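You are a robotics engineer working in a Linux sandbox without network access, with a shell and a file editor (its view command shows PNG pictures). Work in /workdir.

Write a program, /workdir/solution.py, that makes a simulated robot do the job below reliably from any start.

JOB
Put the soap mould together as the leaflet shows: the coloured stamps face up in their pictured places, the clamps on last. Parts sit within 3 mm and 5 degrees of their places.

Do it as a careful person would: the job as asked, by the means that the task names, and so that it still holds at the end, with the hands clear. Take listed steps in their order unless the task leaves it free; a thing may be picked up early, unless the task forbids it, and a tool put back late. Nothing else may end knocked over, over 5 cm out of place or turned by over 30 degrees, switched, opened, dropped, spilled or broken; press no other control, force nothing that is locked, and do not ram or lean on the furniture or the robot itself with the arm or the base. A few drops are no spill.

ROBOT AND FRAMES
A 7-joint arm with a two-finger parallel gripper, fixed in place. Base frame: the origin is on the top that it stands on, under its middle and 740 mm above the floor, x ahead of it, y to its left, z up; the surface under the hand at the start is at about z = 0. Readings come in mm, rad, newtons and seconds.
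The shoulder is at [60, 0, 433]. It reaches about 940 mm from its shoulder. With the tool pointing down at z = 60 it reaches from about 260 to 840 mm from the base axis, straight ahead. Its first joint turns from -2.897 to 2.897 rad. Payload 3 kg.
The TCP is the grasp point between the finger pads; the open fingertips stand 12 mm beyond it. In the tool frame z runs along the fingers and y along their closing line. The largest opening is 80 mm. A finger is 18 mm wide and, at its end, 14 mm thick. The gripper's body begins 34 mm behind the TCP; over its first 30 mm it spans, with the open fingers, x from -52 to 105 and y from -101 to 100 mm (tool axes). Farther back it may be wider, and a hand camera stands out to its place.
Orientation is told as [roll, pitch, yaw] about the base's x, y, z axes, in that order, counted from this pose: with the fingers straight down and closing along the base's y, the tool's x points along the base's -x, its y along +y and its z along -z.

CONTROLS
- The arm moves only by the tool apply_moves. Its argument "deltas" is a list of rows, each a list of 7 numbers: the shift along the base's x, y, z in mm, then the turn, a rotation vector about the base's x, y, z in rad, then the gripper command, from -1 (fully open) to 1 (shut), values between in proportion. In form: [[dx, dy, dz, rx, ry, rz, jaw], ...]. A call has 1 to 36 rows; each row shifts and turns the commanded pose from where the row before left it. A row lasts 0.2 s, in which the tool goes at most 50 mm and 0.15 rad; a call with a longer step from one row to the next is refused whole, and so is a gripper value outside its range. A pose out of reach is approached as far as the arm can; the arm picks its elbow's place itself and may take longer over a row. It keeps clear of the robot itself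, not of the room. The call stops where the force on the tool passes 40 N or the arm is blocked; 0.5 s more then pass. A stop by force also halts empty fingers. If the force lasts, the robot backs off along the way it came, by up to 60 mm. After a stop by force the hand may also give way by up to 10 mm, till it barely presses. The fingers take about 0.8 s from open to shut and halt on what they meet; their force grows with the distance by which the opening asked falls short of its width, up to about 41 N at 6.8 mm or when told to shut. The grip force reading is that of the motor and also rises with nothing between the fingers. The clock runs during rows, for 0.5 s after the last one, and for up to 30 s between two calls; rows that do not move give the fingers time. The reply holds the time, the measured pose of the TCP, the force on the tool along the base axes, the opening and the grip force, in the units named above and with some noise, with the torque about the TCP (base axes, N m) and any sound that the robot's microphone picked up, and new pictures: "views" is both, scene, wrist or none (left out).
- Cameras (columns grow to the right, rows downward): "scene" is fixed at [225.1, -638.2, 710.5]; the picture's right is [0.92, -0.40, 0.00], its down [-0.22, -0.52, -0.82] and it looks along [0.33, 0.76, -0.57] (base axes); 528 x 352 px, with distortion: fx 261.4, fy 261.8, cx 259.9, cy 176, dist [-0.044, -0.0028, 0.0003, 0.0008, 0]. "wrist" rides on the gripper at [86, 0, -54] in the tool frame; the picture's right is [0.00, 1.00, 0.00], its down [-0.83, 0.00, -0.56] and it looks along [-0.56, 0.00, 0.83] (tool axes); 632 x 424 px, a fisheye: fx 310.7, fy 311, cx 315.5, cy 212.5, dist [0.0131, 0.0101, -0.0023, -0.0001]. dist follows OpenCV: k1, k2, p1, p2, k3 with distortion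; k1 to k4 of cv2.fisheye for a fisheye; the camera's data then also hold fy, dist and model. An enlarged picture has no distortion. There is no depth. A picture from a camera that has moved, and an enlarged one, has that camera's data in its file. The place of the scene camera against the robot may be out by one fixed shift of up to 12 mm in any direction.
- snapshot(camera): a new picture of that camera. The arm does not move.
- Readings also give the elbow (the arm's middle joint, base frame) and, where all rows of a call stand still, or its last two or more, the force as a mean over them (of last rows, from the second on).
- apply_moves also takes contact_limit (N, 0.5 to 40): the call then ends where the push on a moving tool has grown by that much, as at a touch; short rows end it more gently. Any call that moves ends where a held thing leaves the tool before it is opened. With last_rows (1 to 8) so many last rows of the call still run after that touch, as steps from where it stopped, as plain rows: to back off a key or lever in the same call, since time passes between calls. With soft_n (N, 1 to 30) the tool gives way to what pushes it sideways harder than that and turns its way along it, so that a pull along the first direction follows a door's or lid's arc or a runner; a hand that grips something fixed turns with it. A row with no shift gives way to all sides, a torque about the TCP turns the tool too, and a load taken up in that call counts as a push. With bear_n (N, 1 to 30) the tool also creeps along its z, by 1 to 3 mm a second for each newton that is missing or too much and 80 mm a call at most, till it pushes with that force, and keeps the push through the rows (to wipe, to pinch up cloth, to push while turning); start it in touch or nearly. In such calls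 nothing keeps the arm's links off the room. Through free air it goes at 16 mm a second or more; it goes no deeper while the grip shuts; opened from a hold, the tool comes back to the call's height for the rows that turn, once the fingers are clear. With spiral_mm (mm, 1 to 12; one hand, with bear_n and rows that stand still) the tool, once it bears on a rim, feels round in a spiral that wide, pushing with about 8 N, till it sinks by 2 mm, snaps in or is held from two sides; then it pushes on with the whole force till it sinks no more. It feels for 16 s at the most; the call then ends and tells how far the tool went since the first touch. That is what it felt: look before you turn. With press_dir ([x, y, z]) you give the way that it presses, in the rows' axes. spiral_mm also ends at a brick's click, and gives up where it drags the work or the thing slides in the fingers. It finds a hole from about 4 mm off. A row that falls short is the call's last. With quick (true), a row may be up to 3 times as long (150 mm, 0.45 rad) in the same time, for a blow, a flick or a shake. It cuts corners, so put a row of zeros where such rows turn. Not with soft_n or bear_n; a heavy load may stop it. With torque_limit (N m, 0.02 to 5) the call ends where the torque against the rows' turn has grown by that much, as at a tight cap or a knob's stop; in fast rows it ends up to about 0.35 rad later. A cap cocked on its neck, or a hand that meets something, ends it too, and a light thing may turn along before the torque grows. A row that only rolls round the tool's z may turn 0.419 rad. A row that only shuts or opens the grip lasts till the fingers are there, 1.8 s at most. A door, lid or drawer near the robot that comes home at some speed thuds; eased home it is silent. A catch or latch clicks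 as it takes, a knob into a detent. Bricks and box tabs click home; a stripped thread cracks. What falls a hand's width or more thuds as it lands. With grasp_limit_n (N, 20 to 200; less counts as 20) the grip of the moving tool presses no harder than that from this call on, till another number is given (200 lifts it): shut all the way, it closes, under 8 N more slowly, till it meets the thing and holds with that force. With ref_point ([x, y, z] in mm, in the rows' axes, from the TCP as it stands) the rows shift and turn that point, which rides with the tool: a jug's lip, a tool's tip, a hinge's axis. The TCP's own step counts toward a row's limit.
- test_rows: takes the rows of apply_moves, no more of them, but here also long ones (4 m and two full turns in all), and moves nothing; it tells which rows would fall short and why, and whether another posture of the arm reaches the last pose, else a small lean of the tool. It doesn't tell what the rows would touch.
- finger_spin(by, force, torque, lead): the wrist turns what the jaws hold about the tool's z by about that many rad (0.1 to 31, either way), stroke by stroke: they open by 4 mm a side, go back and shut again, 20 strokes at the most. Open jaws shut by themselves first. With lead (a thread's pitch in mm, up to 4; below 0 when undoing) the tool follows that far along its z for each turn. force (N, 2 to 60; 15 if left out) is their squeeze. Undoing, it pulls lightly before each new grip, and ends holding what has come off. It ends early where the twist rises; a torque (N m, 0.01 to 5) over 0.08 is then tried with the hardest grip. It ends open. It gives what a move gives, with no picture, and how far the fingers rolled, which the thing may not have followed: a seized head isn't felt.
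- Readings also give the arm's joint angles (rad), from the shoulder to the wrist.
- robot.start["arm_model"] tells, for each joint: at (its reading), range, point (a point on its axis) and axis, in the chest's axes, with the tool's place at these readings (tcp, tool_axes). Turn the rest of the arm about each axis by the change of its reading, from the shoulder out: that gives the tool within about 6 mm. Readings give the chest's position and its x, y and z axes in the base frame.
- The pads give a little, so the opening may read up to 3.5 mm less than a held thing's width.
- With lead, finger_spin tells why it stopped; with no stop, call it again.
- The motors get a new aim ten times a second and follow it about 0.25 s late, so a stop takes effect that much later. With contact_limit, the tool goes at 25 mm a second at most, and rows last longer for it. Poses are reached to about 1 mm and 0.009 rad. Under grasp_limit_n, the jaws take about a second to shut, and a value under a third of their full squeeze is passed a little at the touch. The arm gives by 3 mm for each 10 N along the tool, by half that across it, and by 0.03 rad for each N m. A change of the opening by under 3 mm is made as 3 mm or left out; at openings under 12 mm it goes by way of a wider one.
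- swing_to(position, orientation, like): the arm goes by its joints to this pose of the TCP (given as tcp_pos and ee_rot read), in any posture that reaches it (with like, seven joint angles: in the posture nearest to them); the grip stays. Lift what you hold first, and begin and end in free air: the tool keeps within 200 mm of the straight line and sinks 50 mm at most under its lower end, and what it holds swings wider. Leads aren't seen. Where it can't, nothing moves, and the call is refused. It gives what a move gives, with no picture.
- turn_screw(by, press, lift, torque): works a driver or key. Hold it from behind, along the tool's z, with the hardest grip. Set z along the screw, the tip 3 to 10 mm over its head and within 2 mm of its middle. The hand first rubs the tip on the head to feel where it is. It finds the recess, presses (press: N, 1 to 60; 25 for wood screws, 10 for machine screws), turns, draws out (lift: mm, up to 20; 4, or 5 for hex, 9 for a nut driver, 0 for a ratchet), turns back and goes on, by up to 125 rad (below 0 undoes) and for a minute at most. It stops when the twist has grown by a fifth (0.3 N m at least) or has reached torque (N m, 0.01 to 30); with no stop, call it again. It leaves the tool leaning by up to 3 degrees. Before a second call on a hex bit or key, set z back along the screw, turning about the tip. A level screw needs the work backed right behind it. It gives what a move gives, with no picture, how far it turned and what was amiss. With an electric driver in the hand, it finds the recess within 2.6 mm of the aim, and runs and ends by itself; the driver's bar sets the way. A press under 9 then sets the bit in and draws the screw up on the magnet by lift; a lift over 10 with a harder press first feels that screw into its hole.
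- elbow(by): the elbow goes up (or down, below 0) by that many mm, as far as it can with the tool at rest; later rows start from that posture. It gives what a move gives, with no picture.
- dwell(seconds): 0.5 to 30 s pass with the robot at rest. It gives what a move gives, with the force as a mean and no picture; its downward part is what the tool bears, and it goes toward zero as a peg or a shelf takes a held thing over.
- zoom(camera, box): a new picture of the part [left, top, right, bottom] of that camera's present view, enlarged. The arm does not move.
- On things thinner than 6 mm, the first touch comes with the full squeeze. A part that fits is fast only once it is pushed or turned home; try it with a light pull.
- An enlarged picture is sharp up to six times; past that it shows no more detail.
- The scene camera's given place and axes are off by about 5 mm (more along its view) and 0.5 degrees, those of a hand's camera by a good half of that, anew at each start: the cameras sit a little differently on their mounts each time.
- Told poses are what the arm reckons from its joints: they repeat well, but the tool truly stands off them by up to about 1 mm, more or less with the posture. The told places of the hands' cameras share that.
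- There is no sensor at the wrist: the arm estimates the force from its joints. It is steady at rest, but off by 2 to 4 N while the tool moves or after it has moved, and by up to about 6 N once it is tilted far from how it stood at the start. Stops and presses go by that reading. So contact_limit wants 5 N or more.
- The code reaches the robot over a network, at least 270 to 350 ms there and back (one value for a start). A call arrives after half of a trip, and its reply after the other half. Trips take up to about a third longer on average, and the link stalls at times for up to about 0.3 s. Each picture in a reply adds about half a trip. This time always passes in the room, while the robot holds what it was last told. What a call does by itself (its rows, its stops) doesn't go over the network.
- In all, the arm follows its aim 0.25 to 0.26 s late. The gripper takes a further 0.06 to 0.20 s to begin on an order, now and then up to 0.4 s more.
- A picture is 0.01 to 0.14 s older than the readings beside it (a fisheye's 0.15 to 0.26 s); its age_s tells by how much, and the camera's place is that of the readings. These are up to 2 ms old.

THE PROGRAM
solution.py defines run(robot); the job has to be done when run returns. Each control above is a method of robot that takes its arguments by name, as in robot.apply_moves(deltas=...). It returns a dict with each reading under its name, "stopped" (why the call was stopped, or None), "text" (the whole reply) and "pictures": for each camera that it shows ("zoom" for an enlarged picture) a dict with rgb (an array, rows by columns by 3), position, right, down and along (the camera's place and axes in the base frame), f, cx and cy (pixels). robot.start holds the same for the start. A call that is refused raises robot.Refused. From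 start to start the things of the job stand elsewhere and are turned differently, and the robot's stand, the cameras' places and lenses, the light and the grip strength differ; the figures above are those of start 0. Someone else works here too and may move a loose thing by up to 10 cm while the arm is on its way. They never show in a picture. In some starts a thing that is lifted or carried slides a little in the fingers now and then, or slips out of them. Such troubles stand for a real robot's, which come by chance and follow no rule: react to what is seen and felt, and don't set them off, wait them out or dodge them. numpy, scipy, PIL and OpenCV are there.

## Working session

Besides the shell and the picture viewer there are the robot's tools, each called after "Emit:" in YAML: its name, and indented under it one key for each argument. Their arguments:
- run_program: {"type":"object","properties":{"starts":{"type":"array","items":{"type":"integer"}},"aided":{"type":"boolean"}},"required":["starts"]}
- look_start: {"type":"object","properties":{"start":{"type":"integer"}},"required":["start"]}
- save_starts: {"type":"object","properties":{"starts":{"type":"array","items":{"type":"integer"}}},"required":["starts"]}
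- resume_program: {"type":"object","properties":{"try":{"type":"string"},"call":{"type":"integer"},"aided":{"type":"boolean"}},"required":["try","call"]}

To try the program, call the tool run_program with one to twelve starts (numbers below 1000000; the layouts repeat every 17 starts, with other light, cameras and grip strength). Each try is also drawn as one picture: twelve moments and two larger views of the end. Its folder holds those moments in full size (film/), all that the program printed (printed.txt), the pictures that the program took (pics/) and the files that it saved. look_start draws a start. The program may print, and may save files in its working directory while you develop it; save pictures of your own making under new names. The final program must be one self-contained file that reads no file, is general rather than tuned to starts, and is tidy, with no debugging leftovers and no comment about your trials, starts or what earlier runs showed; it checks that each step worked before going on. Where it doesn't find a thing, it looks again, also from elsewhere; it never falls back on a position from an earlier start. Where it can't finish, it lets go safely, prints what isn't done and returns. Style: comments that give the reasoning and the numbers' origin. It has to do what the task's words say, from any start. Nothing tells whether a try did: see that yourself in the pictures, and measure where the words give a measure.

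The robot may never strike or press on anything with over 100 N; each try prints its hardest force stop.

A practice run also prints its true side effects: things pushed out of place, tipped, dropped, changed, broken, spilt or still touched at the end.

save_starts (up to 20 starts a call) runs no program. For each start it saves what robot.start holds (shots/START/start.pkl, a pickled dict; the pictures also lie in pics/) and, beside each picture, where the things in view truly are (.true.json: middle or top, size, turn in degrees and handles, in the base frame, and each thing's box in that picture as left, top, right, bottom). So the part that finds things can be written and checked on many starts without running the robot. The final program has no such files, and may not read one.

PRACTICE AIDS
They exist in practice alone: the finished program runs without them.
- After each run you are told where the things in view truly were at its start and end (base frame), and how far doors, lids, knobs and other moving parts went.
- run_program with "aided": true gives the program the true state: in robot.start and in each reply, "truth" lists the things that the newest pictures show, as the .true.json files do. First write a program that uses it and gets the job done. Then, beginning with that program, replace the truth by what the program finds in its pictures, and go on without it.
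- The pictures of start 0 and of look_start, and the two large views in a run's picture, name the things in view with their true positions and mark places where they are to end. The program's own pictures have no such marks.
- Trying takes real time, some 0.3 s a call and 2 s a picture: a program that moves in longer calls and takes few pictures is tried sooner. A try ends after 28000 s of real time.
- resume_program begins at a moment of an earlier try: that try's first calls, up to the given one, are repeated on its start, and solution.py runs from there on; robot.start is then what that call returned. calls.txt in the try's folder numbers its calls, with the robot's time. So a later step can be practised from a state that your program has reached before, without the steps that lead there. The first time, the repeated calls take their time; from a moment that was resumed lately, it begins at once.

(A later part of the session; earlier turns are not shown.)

```bash
cd /workdir && cat src/40_plan.py
```

```text
# ---------------------------------------------------------------- planning grips and ways

TRAVEL_Z = 175.0               # a held part then passes well over the mould and the rests, which are under 80 mm high
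FREE_AIR = 25.0                # mm all round the hand where a swing begins or ends
ROOM_TO_TAKE, ROOM_TO_LEAVE = 9.0, 2.5      # mm between each open finger and the part; seated stamps stand 20 mm apart
# Where it is cramped, the hand makes do with less: (what that costs, mm round the hand, mm beside the part).
CLEARANCES = ((0, 5, ROOM_TO_TAKE), (1.5, 3, 6), (4, 1, 4))
EFFORT = 40                    # so many grips without a way out are tried before the hand makes do with less room
BLADE_GAP, BLADE_HEIGHT = 8.0, 3.0          # mm that a blade keeps from a thing while it slides in, and from the table


def hand_boxes(opening):
    return finger_boxes(opening) + HAND_BODY + CAMERA_BOX


def lowest(boxes):
    return (boxes.centre[:, 2] - (abs(boxes.axes[:, 2]) * boxes.half).sum(1)).min()


def highest(boxes):
    return (boxes.centre[:, 2] + (abs(boxes.axes[:, 2]) * boxes.half).sum(1)).max()


class Grip:
    """The tool's pose in a part's frame, the width between the pads, how deep they reach, and how awkward it is."""

    def __init__(self, tool, width, bite, cost=0.0):
        self.tool, self.width, self.bite, self.cost = tool, width, bite, cost


@functools.lru_cache(None)
def grips_for(kind):
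    """All grips, with their tool poses and costs.  The fingers come over any face, leaning about their closing line."""
    size, grips, axes = SHAPES[kind].size, [], np.eye(3)
    for close, over in itertools.permutations(range(3), 2):
        if size[close] > FULL_OPENING - 2 * ROOM_TO_TAKE:
            continue
        along = 3 - close - over
        most = max(size[along] / 2 - 8, 0)
        offsets = [s * d for d in (0, 10, 20, 35, 55, 75, 100) if d <= most for s in ((1, -1) if d else (1,))]
        bites = [d for d in (3.2, 5, 6, 10, 14, 20) if d < size[over] and (d > 4 or size[over] < 5)]
        for face, side, lean, offset, bite in itertools.product(
                (1, -1), (1, -1), np.arange(-40, 41, 10) * DEG, offsets, bites):
            z, y = -face * axes[over], side * axes[close]
            x = np.cross(y, z)
            reach = 12 * math.cos(lean) + 9 * abs(math.sin(lean))        # from the TCP to the pad's deepest corner
            tool = pose(offset * axes[along] - (size[over] / 2 - bite + reach) * z - 6 * math.sin(lean) * x,
                        np.c_[x, y, z] @ turn(1, lean))
            # Its weight twists a part out of a grip that is off its middle, shallow or on a pad's corner.
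            cost = (abs(offset) / (8 + .2 * most)) ** 1.3 + 12 / bite + (lean / (25 * DEG)) ** 2 + size[close] / 30
            # Only the near end shows how far along itself a plain plank sits in the fingers.
            if kind not in ('stamp', 'side') and abs(apply(tool, CAMERA_BOX.centre[0])[0]) < size[0] / 2 + 17:
                cost += 3
            grips.append(Grip(tool, size[close], bite, cost))
    return grips, np.array([grip.tool for grip in grips]), np.array([grip.cost for grip in grips])


class Way:
    """Tool poses from a working pose out into free air, and the arm's posture at the last."""

    def __init__(self, poses, joints):
        self.poses, self.joints = poses, joints


class Target:
    """Where a part is to go: into a place, turned as one of its seats, or (without a place) on to the table.

    A plank that serves as a blade goes on from there by the level shifts of a stroke.
    """

    def __init__(self, seat, place=None, stroke=(), cost=0.0):
        self.seat, self.place, self.stroke, self.cost = seat, place, stroke, cost
        self.depth, self.drop = (place.rims[0], max(place.drop, 0)) if place else (0, 0)

    @property
    def pose(self):
        return self.place.holder.pose @ self.seat if self.place else self.seat


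def targets_in(place):
    return [Target(seat, place) for seat in place.seats]


class Plan:
    def __init__(self, part, grip, opening, target, fetch, cost):
        self.part, self.grip, self.opening, self.target, self.fetch, self.cost = part, grip, opening, target, fetch, cost


class Planner:
    def __init__(self, model, room, mount):
        self.model, self.room, self.mount = model, room, mount      # mount: the camera in the tool's frame

    def obstacles(self, *left_out):
        return boxes_of(self.room.without(*left_out)) + ROBOT + self.room.walls

    def arm_is_clear(self, joints):
        """Only the leaflet and the walls are tall enough to meet the arm."""
        return self.model.forearm(joints).gap(boxes_of(self.room.all('leaflet')) + self.room.walls, 11) > 10

    def can_swing_to(self, joints, lean):
        """The robot swings only to postures whose elbow leans little, and not as far round as its pole, 2.5 rad to the left."""
        return joints is not None and abs(joints[2]) < lean and joints[0] < 2.05 and self.arm_is_clear(joints)

    @staticmethod
    def fits(hand, tool, obstacles, margin):
        placed = hand.at(tool)
        return lowest(placed) > .6 and placed.gap(obstacles, margin + 1) > margin

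    def way_out(self, tool, hand, load, rise, obstacles, margin):
        """Rises by at least `rise`, then goes on into free air at the travel height: upright if it can, else aslant."""
        joints = self.model.solve(tool)
        if joints is None or not self.arm_is_clear(joints):
            return None
        body, bearing = hand + load, polar(tool[:3, 3])[1]
        hang = tool[2, 3] - lowest(body.at(tool))
        climb = np.array([0, 0, max(TRAVEL_Z, hang + 125, tool[2, 3] + rise + 20) - tool[2, 3]])
        asides = [turn(2, bearing + angle * DEG) @ [length, 0, 0] for length in (70, 140) for angle in (0, 180, -50, 50, -100, 100)]
        for first, aside, level in ([(rise + 20, aside, 0) for aside in [np.zeros(3)] + asides[:2]]
                                    + [(rise, aside, level) for level in (0, .6) for aside in asides]):
            up = np.array([0, 0, min(first, climb[2] - 10)])
            poses = [tool] + [shifted(tool, offset) for offset in [up] + [up + level * aside] * (level > 0) + [climb + aside]]
            if body.at(poses[-1]).gap(obstacles, FREE_AIR + 1) < FREE_AIR:
                continue
            steps = [p for a, b in zip(poses, poses[1:]) for p in between(a, b, 20)]
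            if not all(self.fits(hand, p, obstacles, margin) for p in steps):
                continue
            if not all(load.at(p).gap(obstacles, 1) > .5 for p in steps if p[2, 3] - tool[2, 3] >= rise):
                continue
            posture = joints
            for step in steps[1::2] + poses[-1:]:
                posture = None if posture is None else self.model.solve(step, posture)
            plain = None if posture is None else self.model.solve(poses[-1])
            if self.can_swing_to(plain, .4):
                return Way(poses, plain)
        return None

    def bring(self, part, grip, target, obstacles, slack=None):
        """The way out from the target, along which the part is brought.

        A plan keeps room for a grip that comes out otherwise.  A grip that is had needs none, but may let go higher by a slack.
        """
        hand, high = hand_boxes(grip.width + 2 * ROOM_TO_LEAVE), target.drop + (slack or 0)
        tool = shifted(target.pose @ grip.tool, [0, 0, high])
        margin = .5 if target.place or slack is not None else 4 if target.stroke else 10
        stops = [shifted(tool, shift) for shift in target.stroke]
        steps = [step for a, b in zip([tool] + stops, stops) for step in between(a, b, 25)]
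        if (not all(self.fits(hand, step, obstacles, margin) for step in stops + [tool] + steps)
                or any(self.model.solve(stop) is None for stop in stops)):
            return None
        return self.way_out(tool, hand, part.shape.boxes.at(inverse(grip.tool)),
                            max(target.depth + 8 - high, grip.bite + 5), obstacles, margin)

    def plan(self, part, targets, refused=(), closing=None):
        """The handiest grip that takes the part from where it is to one of the targets, or None.

        If the fingers are round the part already, `closing` gives their closing line in its frame.
        """
        grips, tools, costs = grips_for(part.kind)
        obstacles, rise, ranked = self.obstacles(part), self.rise_for(part), []
        for n, target in enumerate(targets):
            ends = [frame @ tools for frame in (part.pose, target.pose)]
            # The tool points down more than sideways, and its fingers close about level.
            good = np.all([(end[:, 2, 2] < -.3) & (abs(end[:, 2, 1]) < .5) for end in ends], 0)
            good &= closing is None or tools[:, :3, 1] @ closing > .9
            total = costs + target.cost + sum(self._strain(end) for end in ends)
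            for grip in refused:        # grips like one that has failed come last
                total += 4 * (abs(tools - grip.tool) < [.2, .2, .2, 12]).all((1, 2))
            ranked += [(total[k], k, n) for k in np.flatnonzero(good)]
        ranked.sort()
        hopeless = set()
        for loss, margin, beside in CLEARANCES:
            fetches, tried = {}, 0
            for cost, k, n in ranked:
                grip, target = grips[k], targets[n]
                if (k, n) in hopeless or fetches.get(k, True) is None:
                    continue
                hand, tool = hand_boxes(grip.width + 2 * beside), part.pose @ grip.tool
                if (not self.fits(hand, tool, obstacles, margin) or self.model.solve(tool) is None
                        or part.shape.hull.at(inverse(grip.tool)).gap(HAND_BODY + CAMERA_BOX, 6) < 5):
                    fetches[k] = None
                elif not self.bring(part, grip, target, obstacles):
                    hopeless.add((k, n))
                else:
                    fetches[k] = self.way_out(tool, hand, part.shape.boxes.at(inverse(grip.tool)),
                                              max(rise, grip.bite + 5), obstacles, margin)
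                    if fetches[k]:
                        return Plan(part, grip, grip.width + 2 * beside, target, fetches[k], cost + loss)
                    tried += 1
                    if tried > EFFORT:
                        break
        return None

    def slides(self, thing, lengths, step):
        """The level shifts, of these lengths and `step` apart from the thing's own axes, by which it can slide without meeting anything."""
        obstacles = self.obstacles(thing)
        least = min(thing.hull.gap(obstacles, 9), 8) - .5
        for bearing in yaw_of(thing.pose) + np.arange(0, 360, step) * DEG:
            for length in range(5, max(lengths) + 1, 5):
                shift = turn(2, bearing) @ [length, 0, 0]
                moved = thing.hull.at(pose(shift))
                if moved.gap(obstacles, 9) < least or inside(self.room.outline, moved.centre[0]) < 60:
                    break
                if length in lengths:
                    yield shift

    def strokes(self, blade, thing, shifts):
        """Targets from which a plank on its edge can slide in behind the thing, and push it by one of the (cost, shift)."""
        obstacles, hull, size, targets = self.obstacles(blade, thing), blade.shape.hull, blade.shape.size, []
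        upright = turn(0, math.pi * (blade.pose[2, 2] < 0))
        for (cost, shift), side, share in itertools.product(shifts, (1, -1), (0, .4, .8, 1)):
            ahead = unit(shift)
            along = side * np.cross(ahead, [0, 0, 1])
            behind = (thing.shape.corners() @ thing.pose[:3, :3].T @ ahead).max() + size[1] / 2 + BLADE_GAP
            # The thing stays 20 mm from the blade's tip, so that it does not roll off round it.
            middle = thing.pose[:3, 3] - behind * ahead + share * (size[0] / 2 - 20) * along
            start = pose([*middle[:2], size[2] / 2 + BLADE_HEIGHT], turn(2, math.atan2(along[1], along[0])) @ upright)
            entries = (shifted(start, out * along) for out in range(0, 260, 10))
            entry = next((entry for entry in entries if hull.at(entry).gap(UNDER_PLATE) > 8), None)
            end = shifted(start, shift + BLADE_GAP * ahead)
            if entry is not None and all(hull.at(step).gap(obstacles, 6) > 5
                                         for step in [entry] + between(entry, start, 60) + between(start, end, 15)):
                stroke = [stop[:3, 3] - entry[:3, 3] for stop in (start, end)]
                targets += [Target(entry @ pose(rotation=half), stroke=stroke, cost=cost + share) for half in HALF_TURNS[::3]]
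        return targets

    def openness(self, thing, shift):
        """How much room the hand would have round the thing: it wants 70 mm from the robot's plate and 30 from the rest."""
        moved = thing.hull.at(pose(shift))
        return moved.gap(UNDER_PLATE, 70) + moved.gap(boxes_of(self.room.without(thing)), 30)

    def free_spots(self, part, rotations, shun=SHOULDER):
        """Targets on the emptiest handy patch of the table, away from a point to shun, for the part turned in these ways."""
        obstacles = self.obstacles(part)
        need = max(part.shape.size[0] / 2 + 30, 125)

        def worth(spot):
            gap = min(Boxes([*spot[:2], 40], np.eye(3), [1, 1, 60]).gap(obstacles, need), inside(self.room.outline, spot),
                      np.linalg.norm(spot[:2] - shun[:2]) - 200)
            return gap - abs(polar(spot)[0] - 480) / 20 - np.linalg.norm(spot[:2] - part.pose[:2, 3]) / 100

        spot = max((from_polar(radius, bearing * DEG, 0) for radius in range(330, 700, 45) for bearing in range(-110, 111, 5)),
                   key=worth)
        return [Target(pose(spot + [0, 0, abs(rotation[2]) @ part.shape.size / 2],
                            turn(2, polar(spot)[1] + quarter * math.pi / 2) @ rotation))
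                for rotation in rotations for quarter in range(4)]

    def resting_places(self, part, rotations):
        """Targets where the part stays as it is put.  A divider on its edge does so only in a slot."""
        size = part.shape.size
        if size[1] > THIN or abs(rotations[0][2, 1]) > .5:
            return self.free_spots(part, rotations)
        seats = [(rest, pose((0, y, SLOT_FLOOR - 10 + abs(rotation[2]) @ size / 2), half @ rotation))
                 for rest in self.room.things for y, thickness in SLOTS.get(rest.kind, ()) if thickness == size[1]
                 for rotation in rotations for half in HALF_TURNS[::3]]
        return [Target(seat, Place(rest, part.kind, [seat], rims=((SLOT_DEPTH,), .5))) for rest, seat in seats]

    def vantage(self, points, height, twists, aside):
        """A reachable tool pose and posture from which the camera sees the points from about so far up and aside."""
        middle = points.mean(0)
        radius, bearing = polar(middle)
        obstacles, screens = self.obstacles(), boxes_of(self.room.all('leaflet')) + ROBOT
        trials = []
        for (rank, twist), pitch, out, back, up in itertools.product(
                enumerate(twists), (25, 12, 38, 0, -15), (0, 60, -60, 120, -120, 200, -200), (0, 50, 100), (0, 60, 140)):
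            tool = tool_pose((0, 0, 0), bearing + twist * DEG, pitch * DEG)
            eye = (from_polar(radius + out, bearing, middle[2] + height + up)
                   - turn(2, bearing + twist * DEG) @ [aside + back, 0, 0])
            tool[:3, 3] = eye - tool[:3, :3] @ self.mount[:3, 3]
            x, y, z = apply(inverse(tool @ self.mount), points).T
            # The picture reaches 39 degrees up; from 15 degrees down the fingers are in it.
            seen = (abs(np.arctan2(x, z)) < 50 * DEG) & (abs(np.arctan2(y, z) + 10 * DEG) < 26 * DEG)
            cost = math.hypot(out, aside + back, height + up) / 40 + 12 * (1 - seen.mean()) + .5 * rank + abs(pitch - 20) / 60
            trials.append((cost + self._strain(tool[None])[0] / 2, tool, eye))
        best = None
        for cost, tool, eye in sorted(trials, key=lambda trial: trial[0])[:400]:
            if best and cost > best[0]:
                break
            cost += 12 * screens.hide(eye, points).mean()
            body = hand_boxes(FULL_OPENING).at(tool)
            if (not best or cost < best[0]) and lowest(body) > 125 and body.gap(obstacles, 31) > 30:
                joints = self.model.solve(tool)
                if self.can_swing_to(joints, .5):
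                    best = cost, tool, joints
        return best and best[1:]

    def swing_is_clear(self, start, end, body, obstacles, floor, margin):
        """Follows the straight way between two postures."""
        for part in np.linspace(0, 1, 3 + int(abs(end - start).max() / .08))[1:-1]:
            joints = start + part * (end - start)
            placed = body.at(self.model.forward(joints)[0])
            if lowest(placed) < floor or placed.gap(obstacles, margin + 1) < margin or not self.arm_is_clear(joints):
                return False
        return True

    @staticmethod
    def _strain(tools):
        """What it costs the arm to hold the tool so.

        It likes its wrist 300 to 730 mm out, the last joint off its stops and the tool within 50 degrees of upright.
        """
        wrist = tools[:, :2, 3] - 250 * tools[:, :2, 2] - SHOULDER[:2]
        radius = np.linalg.norm(wrist, axis=1)
        twist = wrap(np.arctan2(-tools[:, 0, 1], tools[:, 1, 1]) - np.arctan2(wrist[:, 1], wrist[:, 0]) - 45 * DEG)
        return (np.maximum(0, 300 - radius) / 25 + np.maximum(0, radius - 730) / 15
                + np.maximum(0, abs(twist) - 145 * DEG) / (10 * DEG)
                + 3 * (1 + tools[:, 2, 2]) + 30 * np.maximum(0, tools[:, 2, 2] + .64) ** 2)

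    def rise_for(self, part):
        """How far the part must go straight up to be clear of what it stands in or beside."""
        near = [thing for thing in self.room.without(part) if thing.kind != 'leaflet' and part.hull.gap(thing.hull, 9) < 4]
        return max([0] + [highest(thing.hull) - lowest(part.hull) for thing in near]) + 6
```

```bash
cd /workdir && sed -n 1,340p src/60_parts.py
```

```text
# ---------------------------------------------------------------- finding, taking and seating parts

# The tries at a rim: mm of circling, and mm aside along and across the part in case the pictures mislead.
# Circles of 1.3 mm find a groove from 2 mm off; wider ones press too hard on its walls.
TRIES = ((.8, 0, 0), (1.3, 0, 0), (1.3, 1.5, 0), (1.3, -1.5, 0), (1.3, 0, 1.3), (1.3, 0, -1.3))
PECK = 7.5             # mm under a rim at which a picture tells whether a part has passed it
SEATED = .55           # a seated part shows about 0.8 of its edges, an empty seat under 0.4 of them
TRUE_SEAT = 2.8        # mm that a seated part's corners may seem to be off; the job allows 3
ATTEMPTS = 16          # at one place; a part that lies badly needs up to four, and every slip one more
UPRIGHT = [np.eye(3)]
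ON_END = [turn(1, -math.pi / 2), turn(1, math.pi / 2)]


def astray(part, target):
    """How far the part's furthest corner is from where it belongs."""
    corners = part.shape.corners()
    return np.linalg.norm(apply(part.pose, corners) - apply(target.pose, corners), axis=1).max()


def ways_up(part):
    """The six level ways that a part may lie, the most like its present one first."""
    return sorted((turn(0, flip) @ way for way in WAYS_UP for flip in (0, math.pi)), key=lambda way: -way[2] @ part.pose[2, :3])


class Assembler(Hand):
    def __init__(self, robot):
        super().__init__(robot)
        self.base = Thing('base', np.eye(4))
        self.steps = leaflet_steps(self.base)
        self.places = [place for step in self.steps for place in step]
        self.misses = 0                  # how often in a row a part was looked for in vain

    # ------------------------------------------------------------ finding

    def survey(self):
        """Looks over the table from two rings of poses, 400 mm up, and learns how the camera sits."""
        arm, room, views = self.arm, self.room, []
        room.things = []
        self.check(arm.move(shifted(arm.aim, [0, 0, max(0, 400 - arm.aim[2, 3])]), step=40))
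        for radius, pitch, bearings in ((360, 38, (85, 50, 17, -17, -50, -85)), (530, 16, (-60, -25, 10, 45, 78))):
            for bearing in bearings:
                tool = tool_pose(from_polar(radius, bearing * DEG, 400), bearing * DEG, pitch * DEG)
                self.travel(tool, arm.model.solve(tool))
                views.append(self.look())
        self.camera.table = table_colour(views)
        room.find_table(views)
        room.scan(views, SHOULDER, 1050, FAMILIES[:2])
        if not room.all('base'):
            self.search('base')
        base = self.base
        base.pose = room.all('base')[0].pose
        corners = apply(base.pose, base.shape.corners())
        close = [self.look_at(apply(base.pose, .7 * base.shape.corners()), 290, [twist]) for twist in (-90, 0, 90, 180)]
        room.things = room.without(*room.all('base'))
        agreed = calibrate(base, close + [sketch.view for sketch in best_sketches(corners, room.sketch(views), 3)], room.things)
        LOG(f'cal {agreed:.2f}', base.pose[:3, 3], TW(np.eye(4), self.camera.offset))
        if agreed < .5:
            raise Trouble('the views of the base disagree')
        room.things = [base]
        DUMP('survey', self, *views, *close)
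        room.scan(views + close, SHOULDER, 1050)
        self.clues = [(kind, None, rest.pose[:3, 3]) for kind in REST_OF for rest in room.all(REST_OF[kind])]
        LOG('  lacks', [colour or kinds[0] for kinds, colour in FAMILIES if room.lacks(kinds, colour)])

    def examine(self, points, height, slant=0):
        """Looks at the points from two sides, and brings the room up to date round them.  Returns the views.

        The first look is from straight above, unless a slant (mm) is asked.  After a miss, the looks are from elsewhere.
        """
        views, tall = [], max(0, np.ptp(points[:, 2]) - 80)      # what stands tall shows best from beside
        for twist, aside in ((0, max(slant, 50 * (self.misses > 0))), (90, 70)):
            twist += 37 * self.misses
            with contextlib.suppress(Trouble):
                views.append(self.look_at(points, height, (twist, twist - 180), aside + tall))
        if views:
            DUMP('examine', self, *views)
            for thing in self.room.review(views):
                LOG('  gone', thing.name, thing.pose[:3, 3])
                self.forget(thing)
            self.room.scan(views, points.mean(0), 430, focus=90)
        return views

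    def look_round(self, spot):
        self.examine(np.array([[x, y, 0] for x in (-90, 90) for y in (-90, 90)]) + [*spot[:2], 10], 270)

    def follow_clues(self):
        """Looks for what was lost from sight even before it is needed, since the hand has to keep off it."""
        clues, self.clues = self.clues, []
        for kind, colour, spot in clues:
            if self.room.lacks([kind], colour):
                self.look_round(spot)

    def search(self, kind, colour=None):
        """Looks for such a thing at its rest, and then all over the table, beginning where one was last seen."""
        room = self.room
        first = [thing.pose[:3, 3] for thing in room.forgotten if (thing.kind, thing.colour) == (kind, colour)][-1:]
        first += [rest.pose[:3, 3] for rest in room.all(REST_OF.get(kind))]
        spots = [from_polar(radius, bearing * DEG, 0) for radius, step in ((260, 55), (490, 31), (720, 22))
                 for bearing in range(-110, 111, step)]
        spots.sort(key=lambda spot: np.linalg.norm(spot - (first or [SHOULDER])[0]))
        for spot in first + [spot for spot in spots if inside(room.outline, spot) > 40]:
            self.look_round(spot)
            if room.loose(kind, colour):
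                return
        self.misses += 1
        raise Trouble(f'no {colour or kind} is to be seen')

    def inspect(self, part):
        """Finds the part anew from close by, and returns it as it then appears."""
        room = self.room
        self.forget(part)
        on_edge = part.kind == 'stamp' and abs(part.pose[2, 2]) < .6          # from above it then shows next to nothing
        views = self.examine(apply(part.pose, part.shape.corners(12)), 220, 70 * on_edge)
        seen = min(room.loose(part.kind, part.colour), default=None,
                   key=lambda thing: np.linalg.norm(thing.pose[:3, 3] - part.pose[:3, 3]))
        if not seen or np.linalg.norm(seen.pose[:3, 3] - part.pose[:3, 3]) > 40:
            self.misses += 1
            raise Trouble(f'the {part.name} is not where it was')
        self.misses = 0
        if seen.kind == 'stamp':
            # On edge, its motif cannot be read; it is then taken to be turned as before.
            seen.pose = max((seen.pose @ pose(rotation=half) for half in HALF_TURNS),
                            key=lambda frame: np.trace(frame[:3, :3].T @ part.pose[:3, :3]))
            if abs(seen.pose[2, 2]) > .6:
                close = self.enlarge(views[-1], apply(seen.pose, seen.shape.corners()))
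                refine(seen, views + [close], room.without(seen), (2, 1))
                turn_to_motif(seen, close)
        LOG(f'  inspect {seen.score:.2f}', seen.pose[:3, 3], 'up', seen.pose[2, :3], TW(part.pose, seen.pose))
        TRUE(self, seen)
        return seen

    # ------------------------------------------------------------ taking

    def borrow(self, part, targets_for):
        """Takes up a part before its turn, if it can be brought to one of its targets.  Returns the plan, or None."""
        plan = self.planner.plan(part, targets_for(part))
        if plan:
            part = self.inspect(part)
            plan = self.planner.plan(part, targets_for(part))
        if plan:
            LOG('  borrow', part.name, f'{plan.cost:.1f}', plan.grip.tool[:3, 3], plan.target.pose[:3, 3], *plan.target.stroke)
            self.pick(plan)
        return plan

    def sweep(self, thing, shifts):
        """Pushes a thing by one of the (cost, shift), with a plank for a blade: that reaches under the robot's plate.

        Returns whether there was room to do so.
        """
        planks = [part for kind in ('end', 'clamp', 'side') for part in self.room.loose(kind) if abs(part.pose[2, 2]) > .98]
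        plans = (self.borrow(plank, lambda blade: self.planner.strokes(blade, thing, shifts)) for plank in planks)
        target = next((plan.target for plan in plans if plan), None)
        if not target:
            return False
        self.bring(target)
        way, entry = self.way, target.pose @ inverse(self.held.local)
        start, end = (shifted(entry, shift) for shift in target.stroke)
        # The hand leaves by the way that it came, from wherever it may be stopped.
        for stop, back in ((entry, []), (start, [entry]), (end, [start, entry])):
            self.way = Way([entry] * 2 + back + way.poses[1:], way.joints)
            stopped = self.arm.move(stop, step=5, contact_limit=PUSH)
            LOG('  stroke', self.arm.pose[:3, 3], self.arm.reply['ft_force'], stopped)
            self.check(stopped)
        push = target.stroke[1] - target.stroke[0]
        thing.pose = shifted(thing.pose, push - BLADE_GAP * unit(push))
        self.put_away()
        return True

    def clear_round(self, thing):
        """Moves away the nearest loose part that can be moved."""
        parts = [part for part in self.room.without(thing) if part.kind in RIMS and not part.carrier
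                 and part.shape.size[1] > THIN and part.hull.gap(thing.hull, 200) < 200]
        for part in sorted(parts, key=lambda part: part.hull.gap(thing.hull, 200)):
            plan = self.borrow(part, lambda part: self.planner.free_spots(part, [ways_up(part)[0]], thing.pose[:3, 3]))
            if plan:
                return self.put(plan.target)
        raise Trouble(f'the {thing.name} cannot be reached')

    def unblock(self, part):
        """Makes room for the hand round a part that it cannot take where it lies."""
        planner = self.planner
        now = planner.openness(part, np.zeros(3))
        gains = [(planner.openness(part, shift) - now, shift) for shift in planner.slides(part, (30, 60, 90, 130, 180), 10)]
        shifts = [(np.linalg.norm(shift) / 60 - gain / 8, shift) for gain, shift in gains if gain > 10]
        if part.kind != 'stamp' or lowest(part.hull) > 3 or not self.sweep(part, shifts):
            self.clear_round(part)

    def make_room(self):
        """Slides the base out if the mould would meet the robot's plate, by less than the 50 mm that count as out of place."""
        def gap(shift):
            return min(SHAPES[place.kind].hull.at(shifted(base.pose @ place.seats[0], shift)).gap(UNDER_PLATE) for place in self.places)

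        base, home = self.base, self.base.pose
        for _ in range(5):
            if gap(np.zeros(3)) > 3:
                return
            with self.attempt('making room'):
                self.put_away()
                self.follow_clues()
                shifts = [(-gap(shift) / 3, shift) for shift in self.planner.slides(base, range(10, 41, 10), 90)
                          if gap(shift) > 5 and np.linalg.norm(base.pose[:3, 3] + shift - home[:3, 3]) < 42]
                if not self.sweep(base, shifts):
                    self.clear_round(base)
            self.find_base()

    def pick(self, plan):
        arm, part, grip = self.arm, plan.part, plan.grip
        arm.opening = plan.opening
        self.descend(plan.fetch)
        before, view = part.pose, self.look()
        DUMP('near', self, view)
        # From straight above, a wide search may take one edge for another; so it is the last resort.
        for reaches in ((1.6, 1), (5, 2.5, 1.2)):
            score = refine(part, [view], self.room.without(part), reaches)
            LOG(f'  near {score:.2f}', TW(before, part.pose))
            if score > SURE:
                break
            part.pose = before
        else:
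            raise Trouble(f'the {part.name} is not under the hand')
        tool = part.pose @ grip.tool
        tool[2, 3] += max(0, .6 - lowest(finger_boxes(arm.opening).at(tool)))
        self.settle_on(shifted(tool, [0, 0, min(grip.bite + 8, arm.aim[2, 3] - tool[2, 3])]))
        stopped = arm.move(tool, step=3, contact_limit=TOUCH + 3)
        if stopped and arm.pose[2, 3] - tool[2, 3] > 2:
            raise Trouble(f'the fingers met something on the way to the {part.name}: {stopped}')
        self.grasp(plan)

    def grasp(self, plan):
        arm, part, grip = self.arm, plan.part, plan.grip
        arm.set_opening(0)
        LOG('  width', arm.width)
        # The pads give, so the opening reads up to 3.5 mm under the part's width.
        if not -min(3.6, grip.width / 2) < arm.width - grip.width < 1.5:
            arm.set_opening(plan.opening)
            raise Trouble(f'the fingers missed the {part.name}')
        self.held, self.grip, self.held_at = part, grip, arm.pose[:3, 3]
        part.ride(arm)

    # ------------------------------------------------------------ measuring

    def measure_held(self, view, doubt=False):
        """Finds the part in the fingers, where it may have slid or turned between the pads.

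        Only its edges count, since its colour is lost in the hand's shadow.
        """
        held, others = self.held, self.room.without(self.held)
        across = abs(held.local[1, :3]) > .7

        def trial(shift, sink, pivot, reach):
            thing = Thing(held.kind, self.arm.pose @ pose((shift, 0, sink), turn(1, pivot * DEG)) @ held.local, held.colour)
            unknown = Unknown(thing, 'local', np.r_[np.where(across, .7, reach * .6), np.where(across, reach / 100, .008)])
            probes = fit([thing], [view], [unknown], others, [r for r in (5, 2, 1) if r <= reach])
            return agreement(thing, probes), thing

        DUMP('held', self, view)
        score, best = trial(0, 0, 0, 2)
        LOG(f'  held {score:.2f}', TW(held.pose, best.pose))
        if doubt or score < .72:
            # Another hold has to be possible, and the further it is from the last, the better it has to explain the picture.
            for shift, sink, pivot in itertools.product((0, -7, 7, -15, 15), (0, 6), (0, -8, 8, -20, 20)):
                other, thing = trial(shift, sink, pivot, 5)
                change = twist_between(held.pose, thing.pose)
                other -= .03 + .007 * np.linalg.norm(change[:3]) + .2 * np.linalg.norm(change[3:])
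                if other > score and lowest(thing.hull) > -3 and thing.boxes.gap(boxes_of(others), 0) > -3:
                    score, best = other, thing
            LOG(f'  held again {score:.2f}', TW(held.pose, best.pose))
        held.pose = best.pose
        TRUE(self, held)
        return score

    def measure(self, holder, view, reaches):
        """Fits the base (or a rest) and all that is seated on it to one picture, and returns each one's agreement."""
        filled = [place for place in self.places if place.part and place.holder is holder]
        seated = [place.part for place in filled]
        unknowns = [Unknown(holder, 'local', [reaches[0] / 2, reaches[0] / 2, .7, .002, .002, reaches[0] / 400])]
        unknowns[0].prior = pose([*holder.pose[:2, 3], holder.shape.size[2] / 2], turn(2, yaw_of(holder.pose)))
        for place in filled:
            place.part.local = place.tried.seat
            unknowns.append(Unknown(place.part, 'local', [.3, .3, .15, .004, .001, .003]))
        probes = fit([holder] + seated, [view], unknowns, self.room.without(holder, *seated), reaches)
        SAVE(view, probes)
        return {thing: agreement(thing, probes) for thing in [holder] + seated}

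    def locate(self, holder, view):
        """Whether the view shows the holder about where it was.  A poor fit may have taken a groove for an edge, and is tried from beside."""
        before, best = holder.pose, (.42, holder.pose)
        for x, y in ((0, 0), (0, 6), (0, -6), (6, 0), (-6, 0)):
            holder.pose = nudged(before, [x, y, 0, 0, 0, 0])
            scores = [score for score in self.measure(holder, view, (6, 3, 1.5)).values() if score] or [0]
            best = max(best, ((scores[0] + np.mean(scores)) / 2, holder.pose), key=lambda trial: trial[0])
            if best[0] > .55:
                break
        holder.pose = best[1]
        LOG(f'  locate {best[0]:.2f}', x, y, TW(before, holder.pose))
        return best[1] is not before

    def find_base(self):
        room, base = self.room, self.base
        views = [self.look_at(apply(base.pose, base.shape.corners()), 380, twists) for twists in ((0, 180), (90, -90))]
        things = room.things
        room.things = [thing for thing in things if thing is not base and thing.carrier is not base]
        room.scan(views, base.pose[:3, 3], 300, FAMILIES[1:2])
        LOG('  found base', room.all('base') and TW(base.pose, room.all('base')[0].pose))
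        base.pose = (room.all('base') + [base])[0].pose
        room.things = things
        for view in views:
            self.locate(base, view)

    @staticmethod
    def misfit(part, target):
        """How far the part's lower corners stand above, and beside, where they belong."""
        meant = apply(target.pose, part.shape.corners())
        off = (apply(part.pose, part.shape.corners()) - meant)[meant[:, 2] < target.pose[2, 3]]
        return off[:, 2].max(), np.linalg.norm(off[:, :2], axis=1).max()

    # ------------------------------------------------------------ putting

    def way_to(self, target, slacks=(1.5, 0)):
        """The way by which the held part is brought to the target, to be let go higher by one of the slacks; or None."""
        obstacles = self.planner.obstacles(self.held)
        return next(filter(None, (self.planner.bring(self.held, self.grip, target, obstacles, slack) for slack in slacks)), None)

    def bring(self, target):
        """Carries the held part down to just over the target, checking both on the way."""
        part, slacks = self.held, (1.5, 0) if target.place or target.stroke else (5, 1.5, 0)
        way = self.way_to(target, slacks)
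        if not way:
            raise Trouble(f'the {part.name} cannot be brought there in this grip')
        self.travel(way.poses[-1], way.joints)
        view = self.look()
        if self.measure_held(view) < .45 and target.place:
            raise Trouble(f'the {part.name} has shifted in the fingers')
        self.grip = Grip(inverse(part.local), self.grip.width, self.grip.bite)
        if target.place and not self.locate(target.place.holder, view):
            self.find_base()
            raise Trouble(f'the {target.place.holder.name} is not where it was')
        way = self.way_to(target, slacks)
```

```bash
cd /workdir && sed -n 341,660p src/60_parts.py; cat src/90_job.py
```

```text
        if not way:
            raise Trouble(f'the {part.name} has slid too far in the fingers')
        self.way = way
        self.check(self.arm.move(*way.poses[:0:-1], step=14))

    def lower(self, tool):
        """Goes down till the held part stands on the table, which it should do at this pose.

        If the fingertips would get there as soon, they stay 3 mm up and the part drops the rest.
        """
        tips = lowest(finger_boxes(self.arm.width).at(tool))
        if not self.arm.move(shifted(tool, [0, 0, 3 - tips * (tips < 2)]), step=2.5, contact_limit=TOUCH) and tips >= 2:
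            self.feel_down(shifted(tool, [0, 0, -10]))
        self.check()

    def insert(self, target, sway, along, across):
        """One try at lowering the held part past the rims of its place.  Where it catches, it is lifted again."""
        part, place, arm = self.held, target.place, self.arm

        def tool(height, along=0, across=0):
            return shifted(nudged(target.pose, [along, across, 0, 0, 0, 0]) @ inverse(part.local), [0, 0, height])

        def lies_under(height, doubt=False):
            view = self.look()
            self.measure_held(view, doubt)
            self.measure(place.holder, view, (3, 1.5, .9))
            above, beside = self.misfit(part, target)
            LOG(f'  try {sway, along, across} above {above:.1f}/{height:.1f} beside {beside:.1f}', TW(target.pose, part.pose), arm.reply['stopped'] and 'stop', arm.reply['ft_force'])
            return above < height and beside < 3

        self.settle_on(tool(place.rims[0] + HOVER))
        lies_under(np.inf, doubt=sway > TRIES[0][0])
        if np.linalg.norm(twist_between(self.grip.tool, inverse(part.local))[3:]) > 7 * DEG:
            raise Trouble(f'the {part.name} has turned in the fingers')
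        self.settle_on(tool(place.rims[0] + 4))
        for rim in place.rims:
            end = max(rim - PECK, place.drop)
            if not arm.move(tool(rim + 1.5), step=2.5, contact_limit=TOUCH):
                self.feel_down(tool(end, along, across), sway, part.shape.size[0] / 2)
            self.check()
            if not lies_under(max((rim + end) / 2, 1.8)):
                break
        else:
            if end == place.drop:
                return True
            arm.move(tool(place.drop), step=2.5, contact_limit=TOUCH)
            self.check()
            if lies_under(place.drop + 4):
                return True
        self.check(arm.move(shifted(arm.aim, [0, 0, max(2, tool(place.rims[0] + 3)[2, 3] - arm.aim[2, 3])]), step=8))
        return False

    def let_go(self):
        part = self.held
        part.ride(None)
        self.held, part.free = None, True
        self.arm.set_opening(self.grip.width + 2 * ROOM_TO_LEAVE)

    def put(self, target):
        """Brings the held part to the target and opens the fingers there."""
        part = self.held
        self.bring(target)
        if target.place:
            target.place.tried = target
            if not any(self.insert(target, *manner) for manner in TRIES):
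                target.place.tried = None
                raise Trouble(f'the {part.name} does not go in')
        else:
            self.lower(target.pose @ inverse(part.local))
        self.let_go()
        part.pose = pose([*part.pose[:2, 3], target.pose[2, 3]], target.pose[:3, :3])

    def seat(self, target):
        """Puts the held part into its place in the mould, and makes sure that it sits there."""
        part, place = self.held, target.place
        self.put(target)
        self.check(self.arm.move(shifted(self.arm.aim, [0, 0, self.way.poses[1][2, 3] - self.arm.aim[2, 3]]), step=9))
        view = self.look()
        DUMP('confirm', self, view)
        self.measure(self.base, view, (4, 2, 1))
        score, seen = self.sighting(target, [view])
        if score > SEATED and astray(seen, target) < TRUE_SEAT:
            self.room.things = self.room.without(part)
            self.count_in(seen, target)
        self.withdraw()
        if not place.part:
            raise Trouble(f'the {place.name} does not sit in its place')

    def first_handy(self, targets):
        """One of the targets to which the held part can be brought."""
        return next((target for target in self.room.random.permutation(targets) if self.way_to(target)), None)

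    def regrip(self, spot, place):
        """Stands the held divider on the table and takes it anew, as suits the place, without letting it fall over.

        That also levels it, and tells how deep it is in the fingers, which pictures of so thin a thing hardly do.
        """
        part, arm = self.held, self.arm
        self.put(spot)
        plan = self.planner.plan(part, targets_in(place), closing=self.grip.tool[:3, 1])
        if not plan:
            self.grasp(Plan(part, self.grip, arm.opening, spot, self.way, 0))
            raise Trouble(f'the {part.name} cannot be taken better')
        tool = part.pose @ plan.grip.tool
        # The hand rights itself early on its way along the divider, so that it clears the divider's top.
        arm.move(pose(.7 * arm.aim[:3, 3] + .3 * tool[:3, 3], tool[:3, :3]), tool, step=4, contact_limit=TOUCH)
        self.way = plan.fetch
        self.grasp(plan)
        return plan

    # ------------------------------------------------------------ checking

    def sighting(self, target, views):
        """How well the views show a part at the target, and that part.  A plank may also lean or hang there."""
        place = target.place
        hull = SHAPES[place.kind].hull.at(target.pose)
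        foot = pose([*target.pose[:2, 3], lowest(hull)], target.pose[:3, :3])
        others = self.room.without(place.part, *self.room.parts_in(hull))

        def trial(lean, lift, sigma):
            frame = shifted(foot @ pose(rotation=turn(0, lean * DEG)) @ inverse(foot) @ target.pose, [0, 0, lift])
            part = Thing(place.kind, frame, place.colour, free=True)
            return agreement(part, fit([part], views, [Unknown(part, 'local', sigma)], others, (2, 1))), part

        best = trial(0, 0, [.4, .4, .4, .012, .003, .004])         # the sigmas of a part within its play
        if place.kind == 'stamp':
            # An empty pocket has much the same edges as a stamp, but not its colour.
            best = best[0] * min(1, 2 * own_colour(best[1], views, boxes_of(others))), best[1]
        elif best[0] < .8:
            for lean, lift in ((4, 0), (-4, 0), (8, 0), (-8, 0), (0, 4), (0, 8), (0, 12), (0, 16)):
                score, part = trial(lean, lift, [.5, 1, 1.5, .03, .015, .004])
                if score - .08 > best[0] and part.pose[2, 3] > target.pose[2, 3] - 1:
                    best = score - .08, part
        LOG(f'  sight {place.name} {best[0]:.2f} {astray(best[1], target):.1f}', TW(target.pose, best[1].pose) if astray(best[1], target) > 2 else '')
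        return best

    def count_in(self, part, target):
        part.ride(self.base)
        self.room.things = self.room.without(part) + [part]
        target.place.part, target.place.tried = part, target

    def audit(self):
        """Looks into the mould.  What leans or hangs is righted, and what is not there counts as missing."""
        base, room, views, askew = self.base, self.room, [], []
        # From two opposite corners the height of every plank shows.  The hand can turn to one such pair at least.
        corner = (math.degrees(yaw_of(base.pose) - polar(base.pose[:3, 3])[1]) + 135) % 90 - 90
        for twist in (corner, corner + 180):
            views.append(self.look_at(apply(base.pose, .75 * base.shape.corners() + [0, 0, 20]), 240, [twist], 80))
            if not self.locate(base, views[-1]):
                self.find_base()
                raise Trouble('the base is not where it was')
        DUMP('audit', self, *views)
        mould = [base] + [place.part for place in self.places if place.part]
        fit(mould, views, [Unknown(view, 'error', [.7, .7, .7, .002, .002, .002]) for view in views], room.without(*mould), (2, 1))
        # Between the dividers the stamps lie in deep shade, and nothing can move them any more.
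        walled = any(place.part for place in self.places if place.kind == 'long divider')
        for place in [place for place in self.places if place.tried and not (walled and place.kind == 'stamp')]:
            target = place.tried
            score, part = self.sighting(target, views)
            # It takes more to doubt a part that was seen in its place before.
            if score < (LEAST_EDGES if place.part else SURE):
                if place.part:
                    self.forget(place.part)
                place.part = place.tried = None
                continue
            room.things = room.without(place.part, *room.parts_in(part.hull)) + [part]
            place.part = None
            if astray(part, target) < TRUE_SEAT:
                self.count_in(part, target)
            else:
                askew.append((part, target))
        for part, target in askew:
            self.right(part, target)

    def right(self, part, target):
        """Takes hold of a part that is askew in its place, and eases it home without lifting it."""
        place = target.place
        place.nudges += 1
        plan = place.nudges <= 3 and self.planner.plan(part, [target])
        if not plan:
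            # It is then taken out and put in afresh, unless later parts are built on it.
            if not any(later.part for later in self.places[self.places.index(place):] if later.kind != place.kind):
                place.tried = None
            return
        LOG('  right', part.name, plan.grip.tool[:3, 3], plan.grip.bite)
        self.pick(plan)
        self.arm.move(target.pose @ inverse(part.local), step=2, contact_limit=TOUCH + 3)
        self.check()
        self.let_go()
        self.withdraw()

    # ------------------------------------------------------------ one place

    def choose(self, place, refused):
        """Finds a loose part for the place from close by; of two, the handier."""
        if not self.room.loose(place.kind, place.colour):
            self.search(place.kind, place.colour)
        parts = self.room.loose(place.kind, place.colour)
        if len(parts) > 1:
            plans = [self.planner.plan(part, targets_in(place), refused) for part in parts]
            parts = [parts[np.argmin([plan.cost if plan else np.inf for plan in plans])]]
        return self.inspect(parts[0])

    def plan_for(self, part, place, refused):
        """A plan that seats the part, or else brings it to where a better grip can be had; or None."""
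        planner, frame, spots = self.planner, part.pose, []
        plan = planner.plan(part, targets_in(place), refused)
        if plan and (plan.grip.cost < 2 or place.eased):
            return plan
        for spot in planner.free_spots(part, UPRIGHT):
            part.pose = spot.pose
            better = planner.plan(part, targets_in(place), refused)
            if better and (not plan or better.grip.cost < plan.grip.cost - 1):
                spots.append(spot)
        part.pose = frame
        # No one grip brings a plank from its flat side to its edge: it is first stood on its end.
        return planner.plan(part, spots, refused) or plan or planner.plan(part, planner.resting_places(part, ON_END), refused)

    def advance(self, place, refused):
        """Seats a part in the place, or else moves one to where it can be taken better."""
        self.withdraw()
        if self.held and self.grip.width < THIN:
            spot = self.first_handy(self.planner.free_spots(self.held, UPRIGHT))
            if spot:
                return self.seat(self.regrip(spot, place).target)
        self.put_away()
        if place.tried:
            # A part may be in the place after all; the search by colour would miss wood on wood.
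            return self.audit()
        self.follow_clues()
        part = self.choose(place, refused)
        target = min(targets_in(place), key=lambda target: astray(part, target))
        if astray(part, target) < TRUE_SEAT:
            return self.count_in(part, target)
        plan = self.plan_for(part, place, refused)
        if not plan:
            return self.unblock(part)
        LOG(f'  plan {plan.cost:.1f}', 'seat' if plan.target.place is place else 'aside', plan.grip.tool[:3, 3], f'lean {np.degrees(np.arccos(-(part.pose @ plan.grip.tool)[2, 2])):.0f} bite', plan.grip.bite)
        refused.append(plan.grip)
        self.pick(plan)
        if plan.target.place is place:
            self.seat(plan.target)
        elif plan.grip.width < THIN and not plan.target.place:
            self.seat(self.regrip(plan.target, place).target)
        else:
            self.put(plan.target)
            refused.clear()
            place.eased = plan.target.pose[2, 2] > .5

    def put_away(self):
        """Frees the hand: what it holds is put where it will stay, as nearly as can be the way up it is."""
        self.withdraw()
        if self.held:
            targets = (self.first_handy(self.planner.resting_places(self.held, [way])) for way in ways_up(self.held))
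            target = next(filter(None, targets), None)
            if not target:
                raise Trouble(f'there is nowhere to put the {self.held.name}')
            self.put(target)
            self.withdraw()
        self.arm.set_opening(FULL_OPENING)

    def release(self):
        """Ends with the hand empty and clear of everything."""
        for _ in range(3):
            with self.attempt('freeing the hand'):
                return self.put_away()
        # What cannot be put away is set down where it is.
        arm = self.arm
        if self.held:
            arm.move(shifted(arm.aim, [0, 0, -lowest(self.body().at(arm.pose))]), step=2.5, contact_limit=TOUCH)
            self.let_go()
        arm.move(shifted(arm.aim, [0, 0, max(0, TRAVEL_Z - arm.aim[2, 3])]), step=9, contact_limit=2 * TOUCH)

    @contextlib.contextmanager
    def attempt(self, what):
        """Reports a step that fails, so that it can be tried again.  A picture that shows nothing of use leaves a fit without data."""
        try:
            yield
        except (Trouble, self.robot.Refused, ValueError, IndexError) as trouble:
            LOG(__import__('traceback').format_exc()) if isinstance(trouble, (ValueError, IndexError)) and not isinstance(trouble, self.robot.Refused) else 0
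            print(f'{what}: {trouble}')

    def fill(self, place):
        refused = []
        for _ in range(ATTEMPTS):
            if not place.part:
                with self.attempt(place.name):
                    self.advance(place, refused)
        return place.part

    def prepare(self):
        for _ in range(3):
            with self.attempt('survey'):
                self.survey()
                self.make_room()
                return True
        return False

    def work_through(self, due):
        """Fills the places, then looks the whole mould over and does again what is amiss.  Returns whether all is well."""
        for _ in range(4):
            for place in due:
                place.part or LOG(place.name, f"t={self.arm.reply['t']:.0f}")
                if not self.fill(place):
                    return False
            with self.attempt('looking the mould over'):
                self.audit()
                if all(place.part for place in due):
                    return True
        return False

    def assemble(self):
        """Follows the leaflet, step by step.  Returns whether the mould is together."""
        return self.prepare() and all(self.work_through(self.places[:self.places.index(step[-1]) + 1]) for step in self.steps)


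def run(robot):
    assembler = Assembler(robot)
    try:
        done = assembler.assemble()
    finally:
        assembler.release()
    missing = [place.name for place in assembler.places if not place.part]
    print('The mould is together.' if done else 'Not done: ' + ', '.join(missing or ['the last check of the mould']))
```

```bash
cd /workdir && cat runs/048_start163/printed.txt | head -20; grep -n "fell short" runs/047_start1014/log.txt | head; grep -n -B3 -A3 "short" runs/048_start163/calls.txt | head -60; ls runs/048_start163 runs/047_start1014 | head -40
```

```text
side: the arm fell short
end: the end slipped out
The mould is together.
87:!! yellow stamp: the arm fell short
88:!! yellow stamp: the arm fell short
91:!! yellow stamp: the arm fell short
92:!! yellow stamp: the arm fell short
95:!! yellow stamp: the arm fell short
96:!! yellow stamp: the arm fell short
99:!! yellow stamp: the arm fell short
100:!! yellow stamp: the arm fell short
103:!! yellow stamp: the arm fell short
104:!! yellow stamp: the arm fell short
runs/047_start1014:
calls.txt
d1.pkl
d10.pkl
d11.pkl
d12.pkl
d13.pkl
d14.pkl
d15.pkl
d16.pkl
d17.pkl
d18.pkl
d19.pkl
d2.pkl
d20.pkl
d21.pkl
d22.pkl
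d23.pkl
d24.pkl
d25.pkl
d26.pkl
d27.pkl
d28.pkl
d29.pkl
d3.pkl
d30.pkl
d31.pkl
d32.pkl
d33.pkl
d34.pkl
d35.pkl
d36.pkl
d37.pkl
d4.pkl
d5.pkl
d6.pkl
d7.pkl
d8.pkl
d9.pkl
film
```

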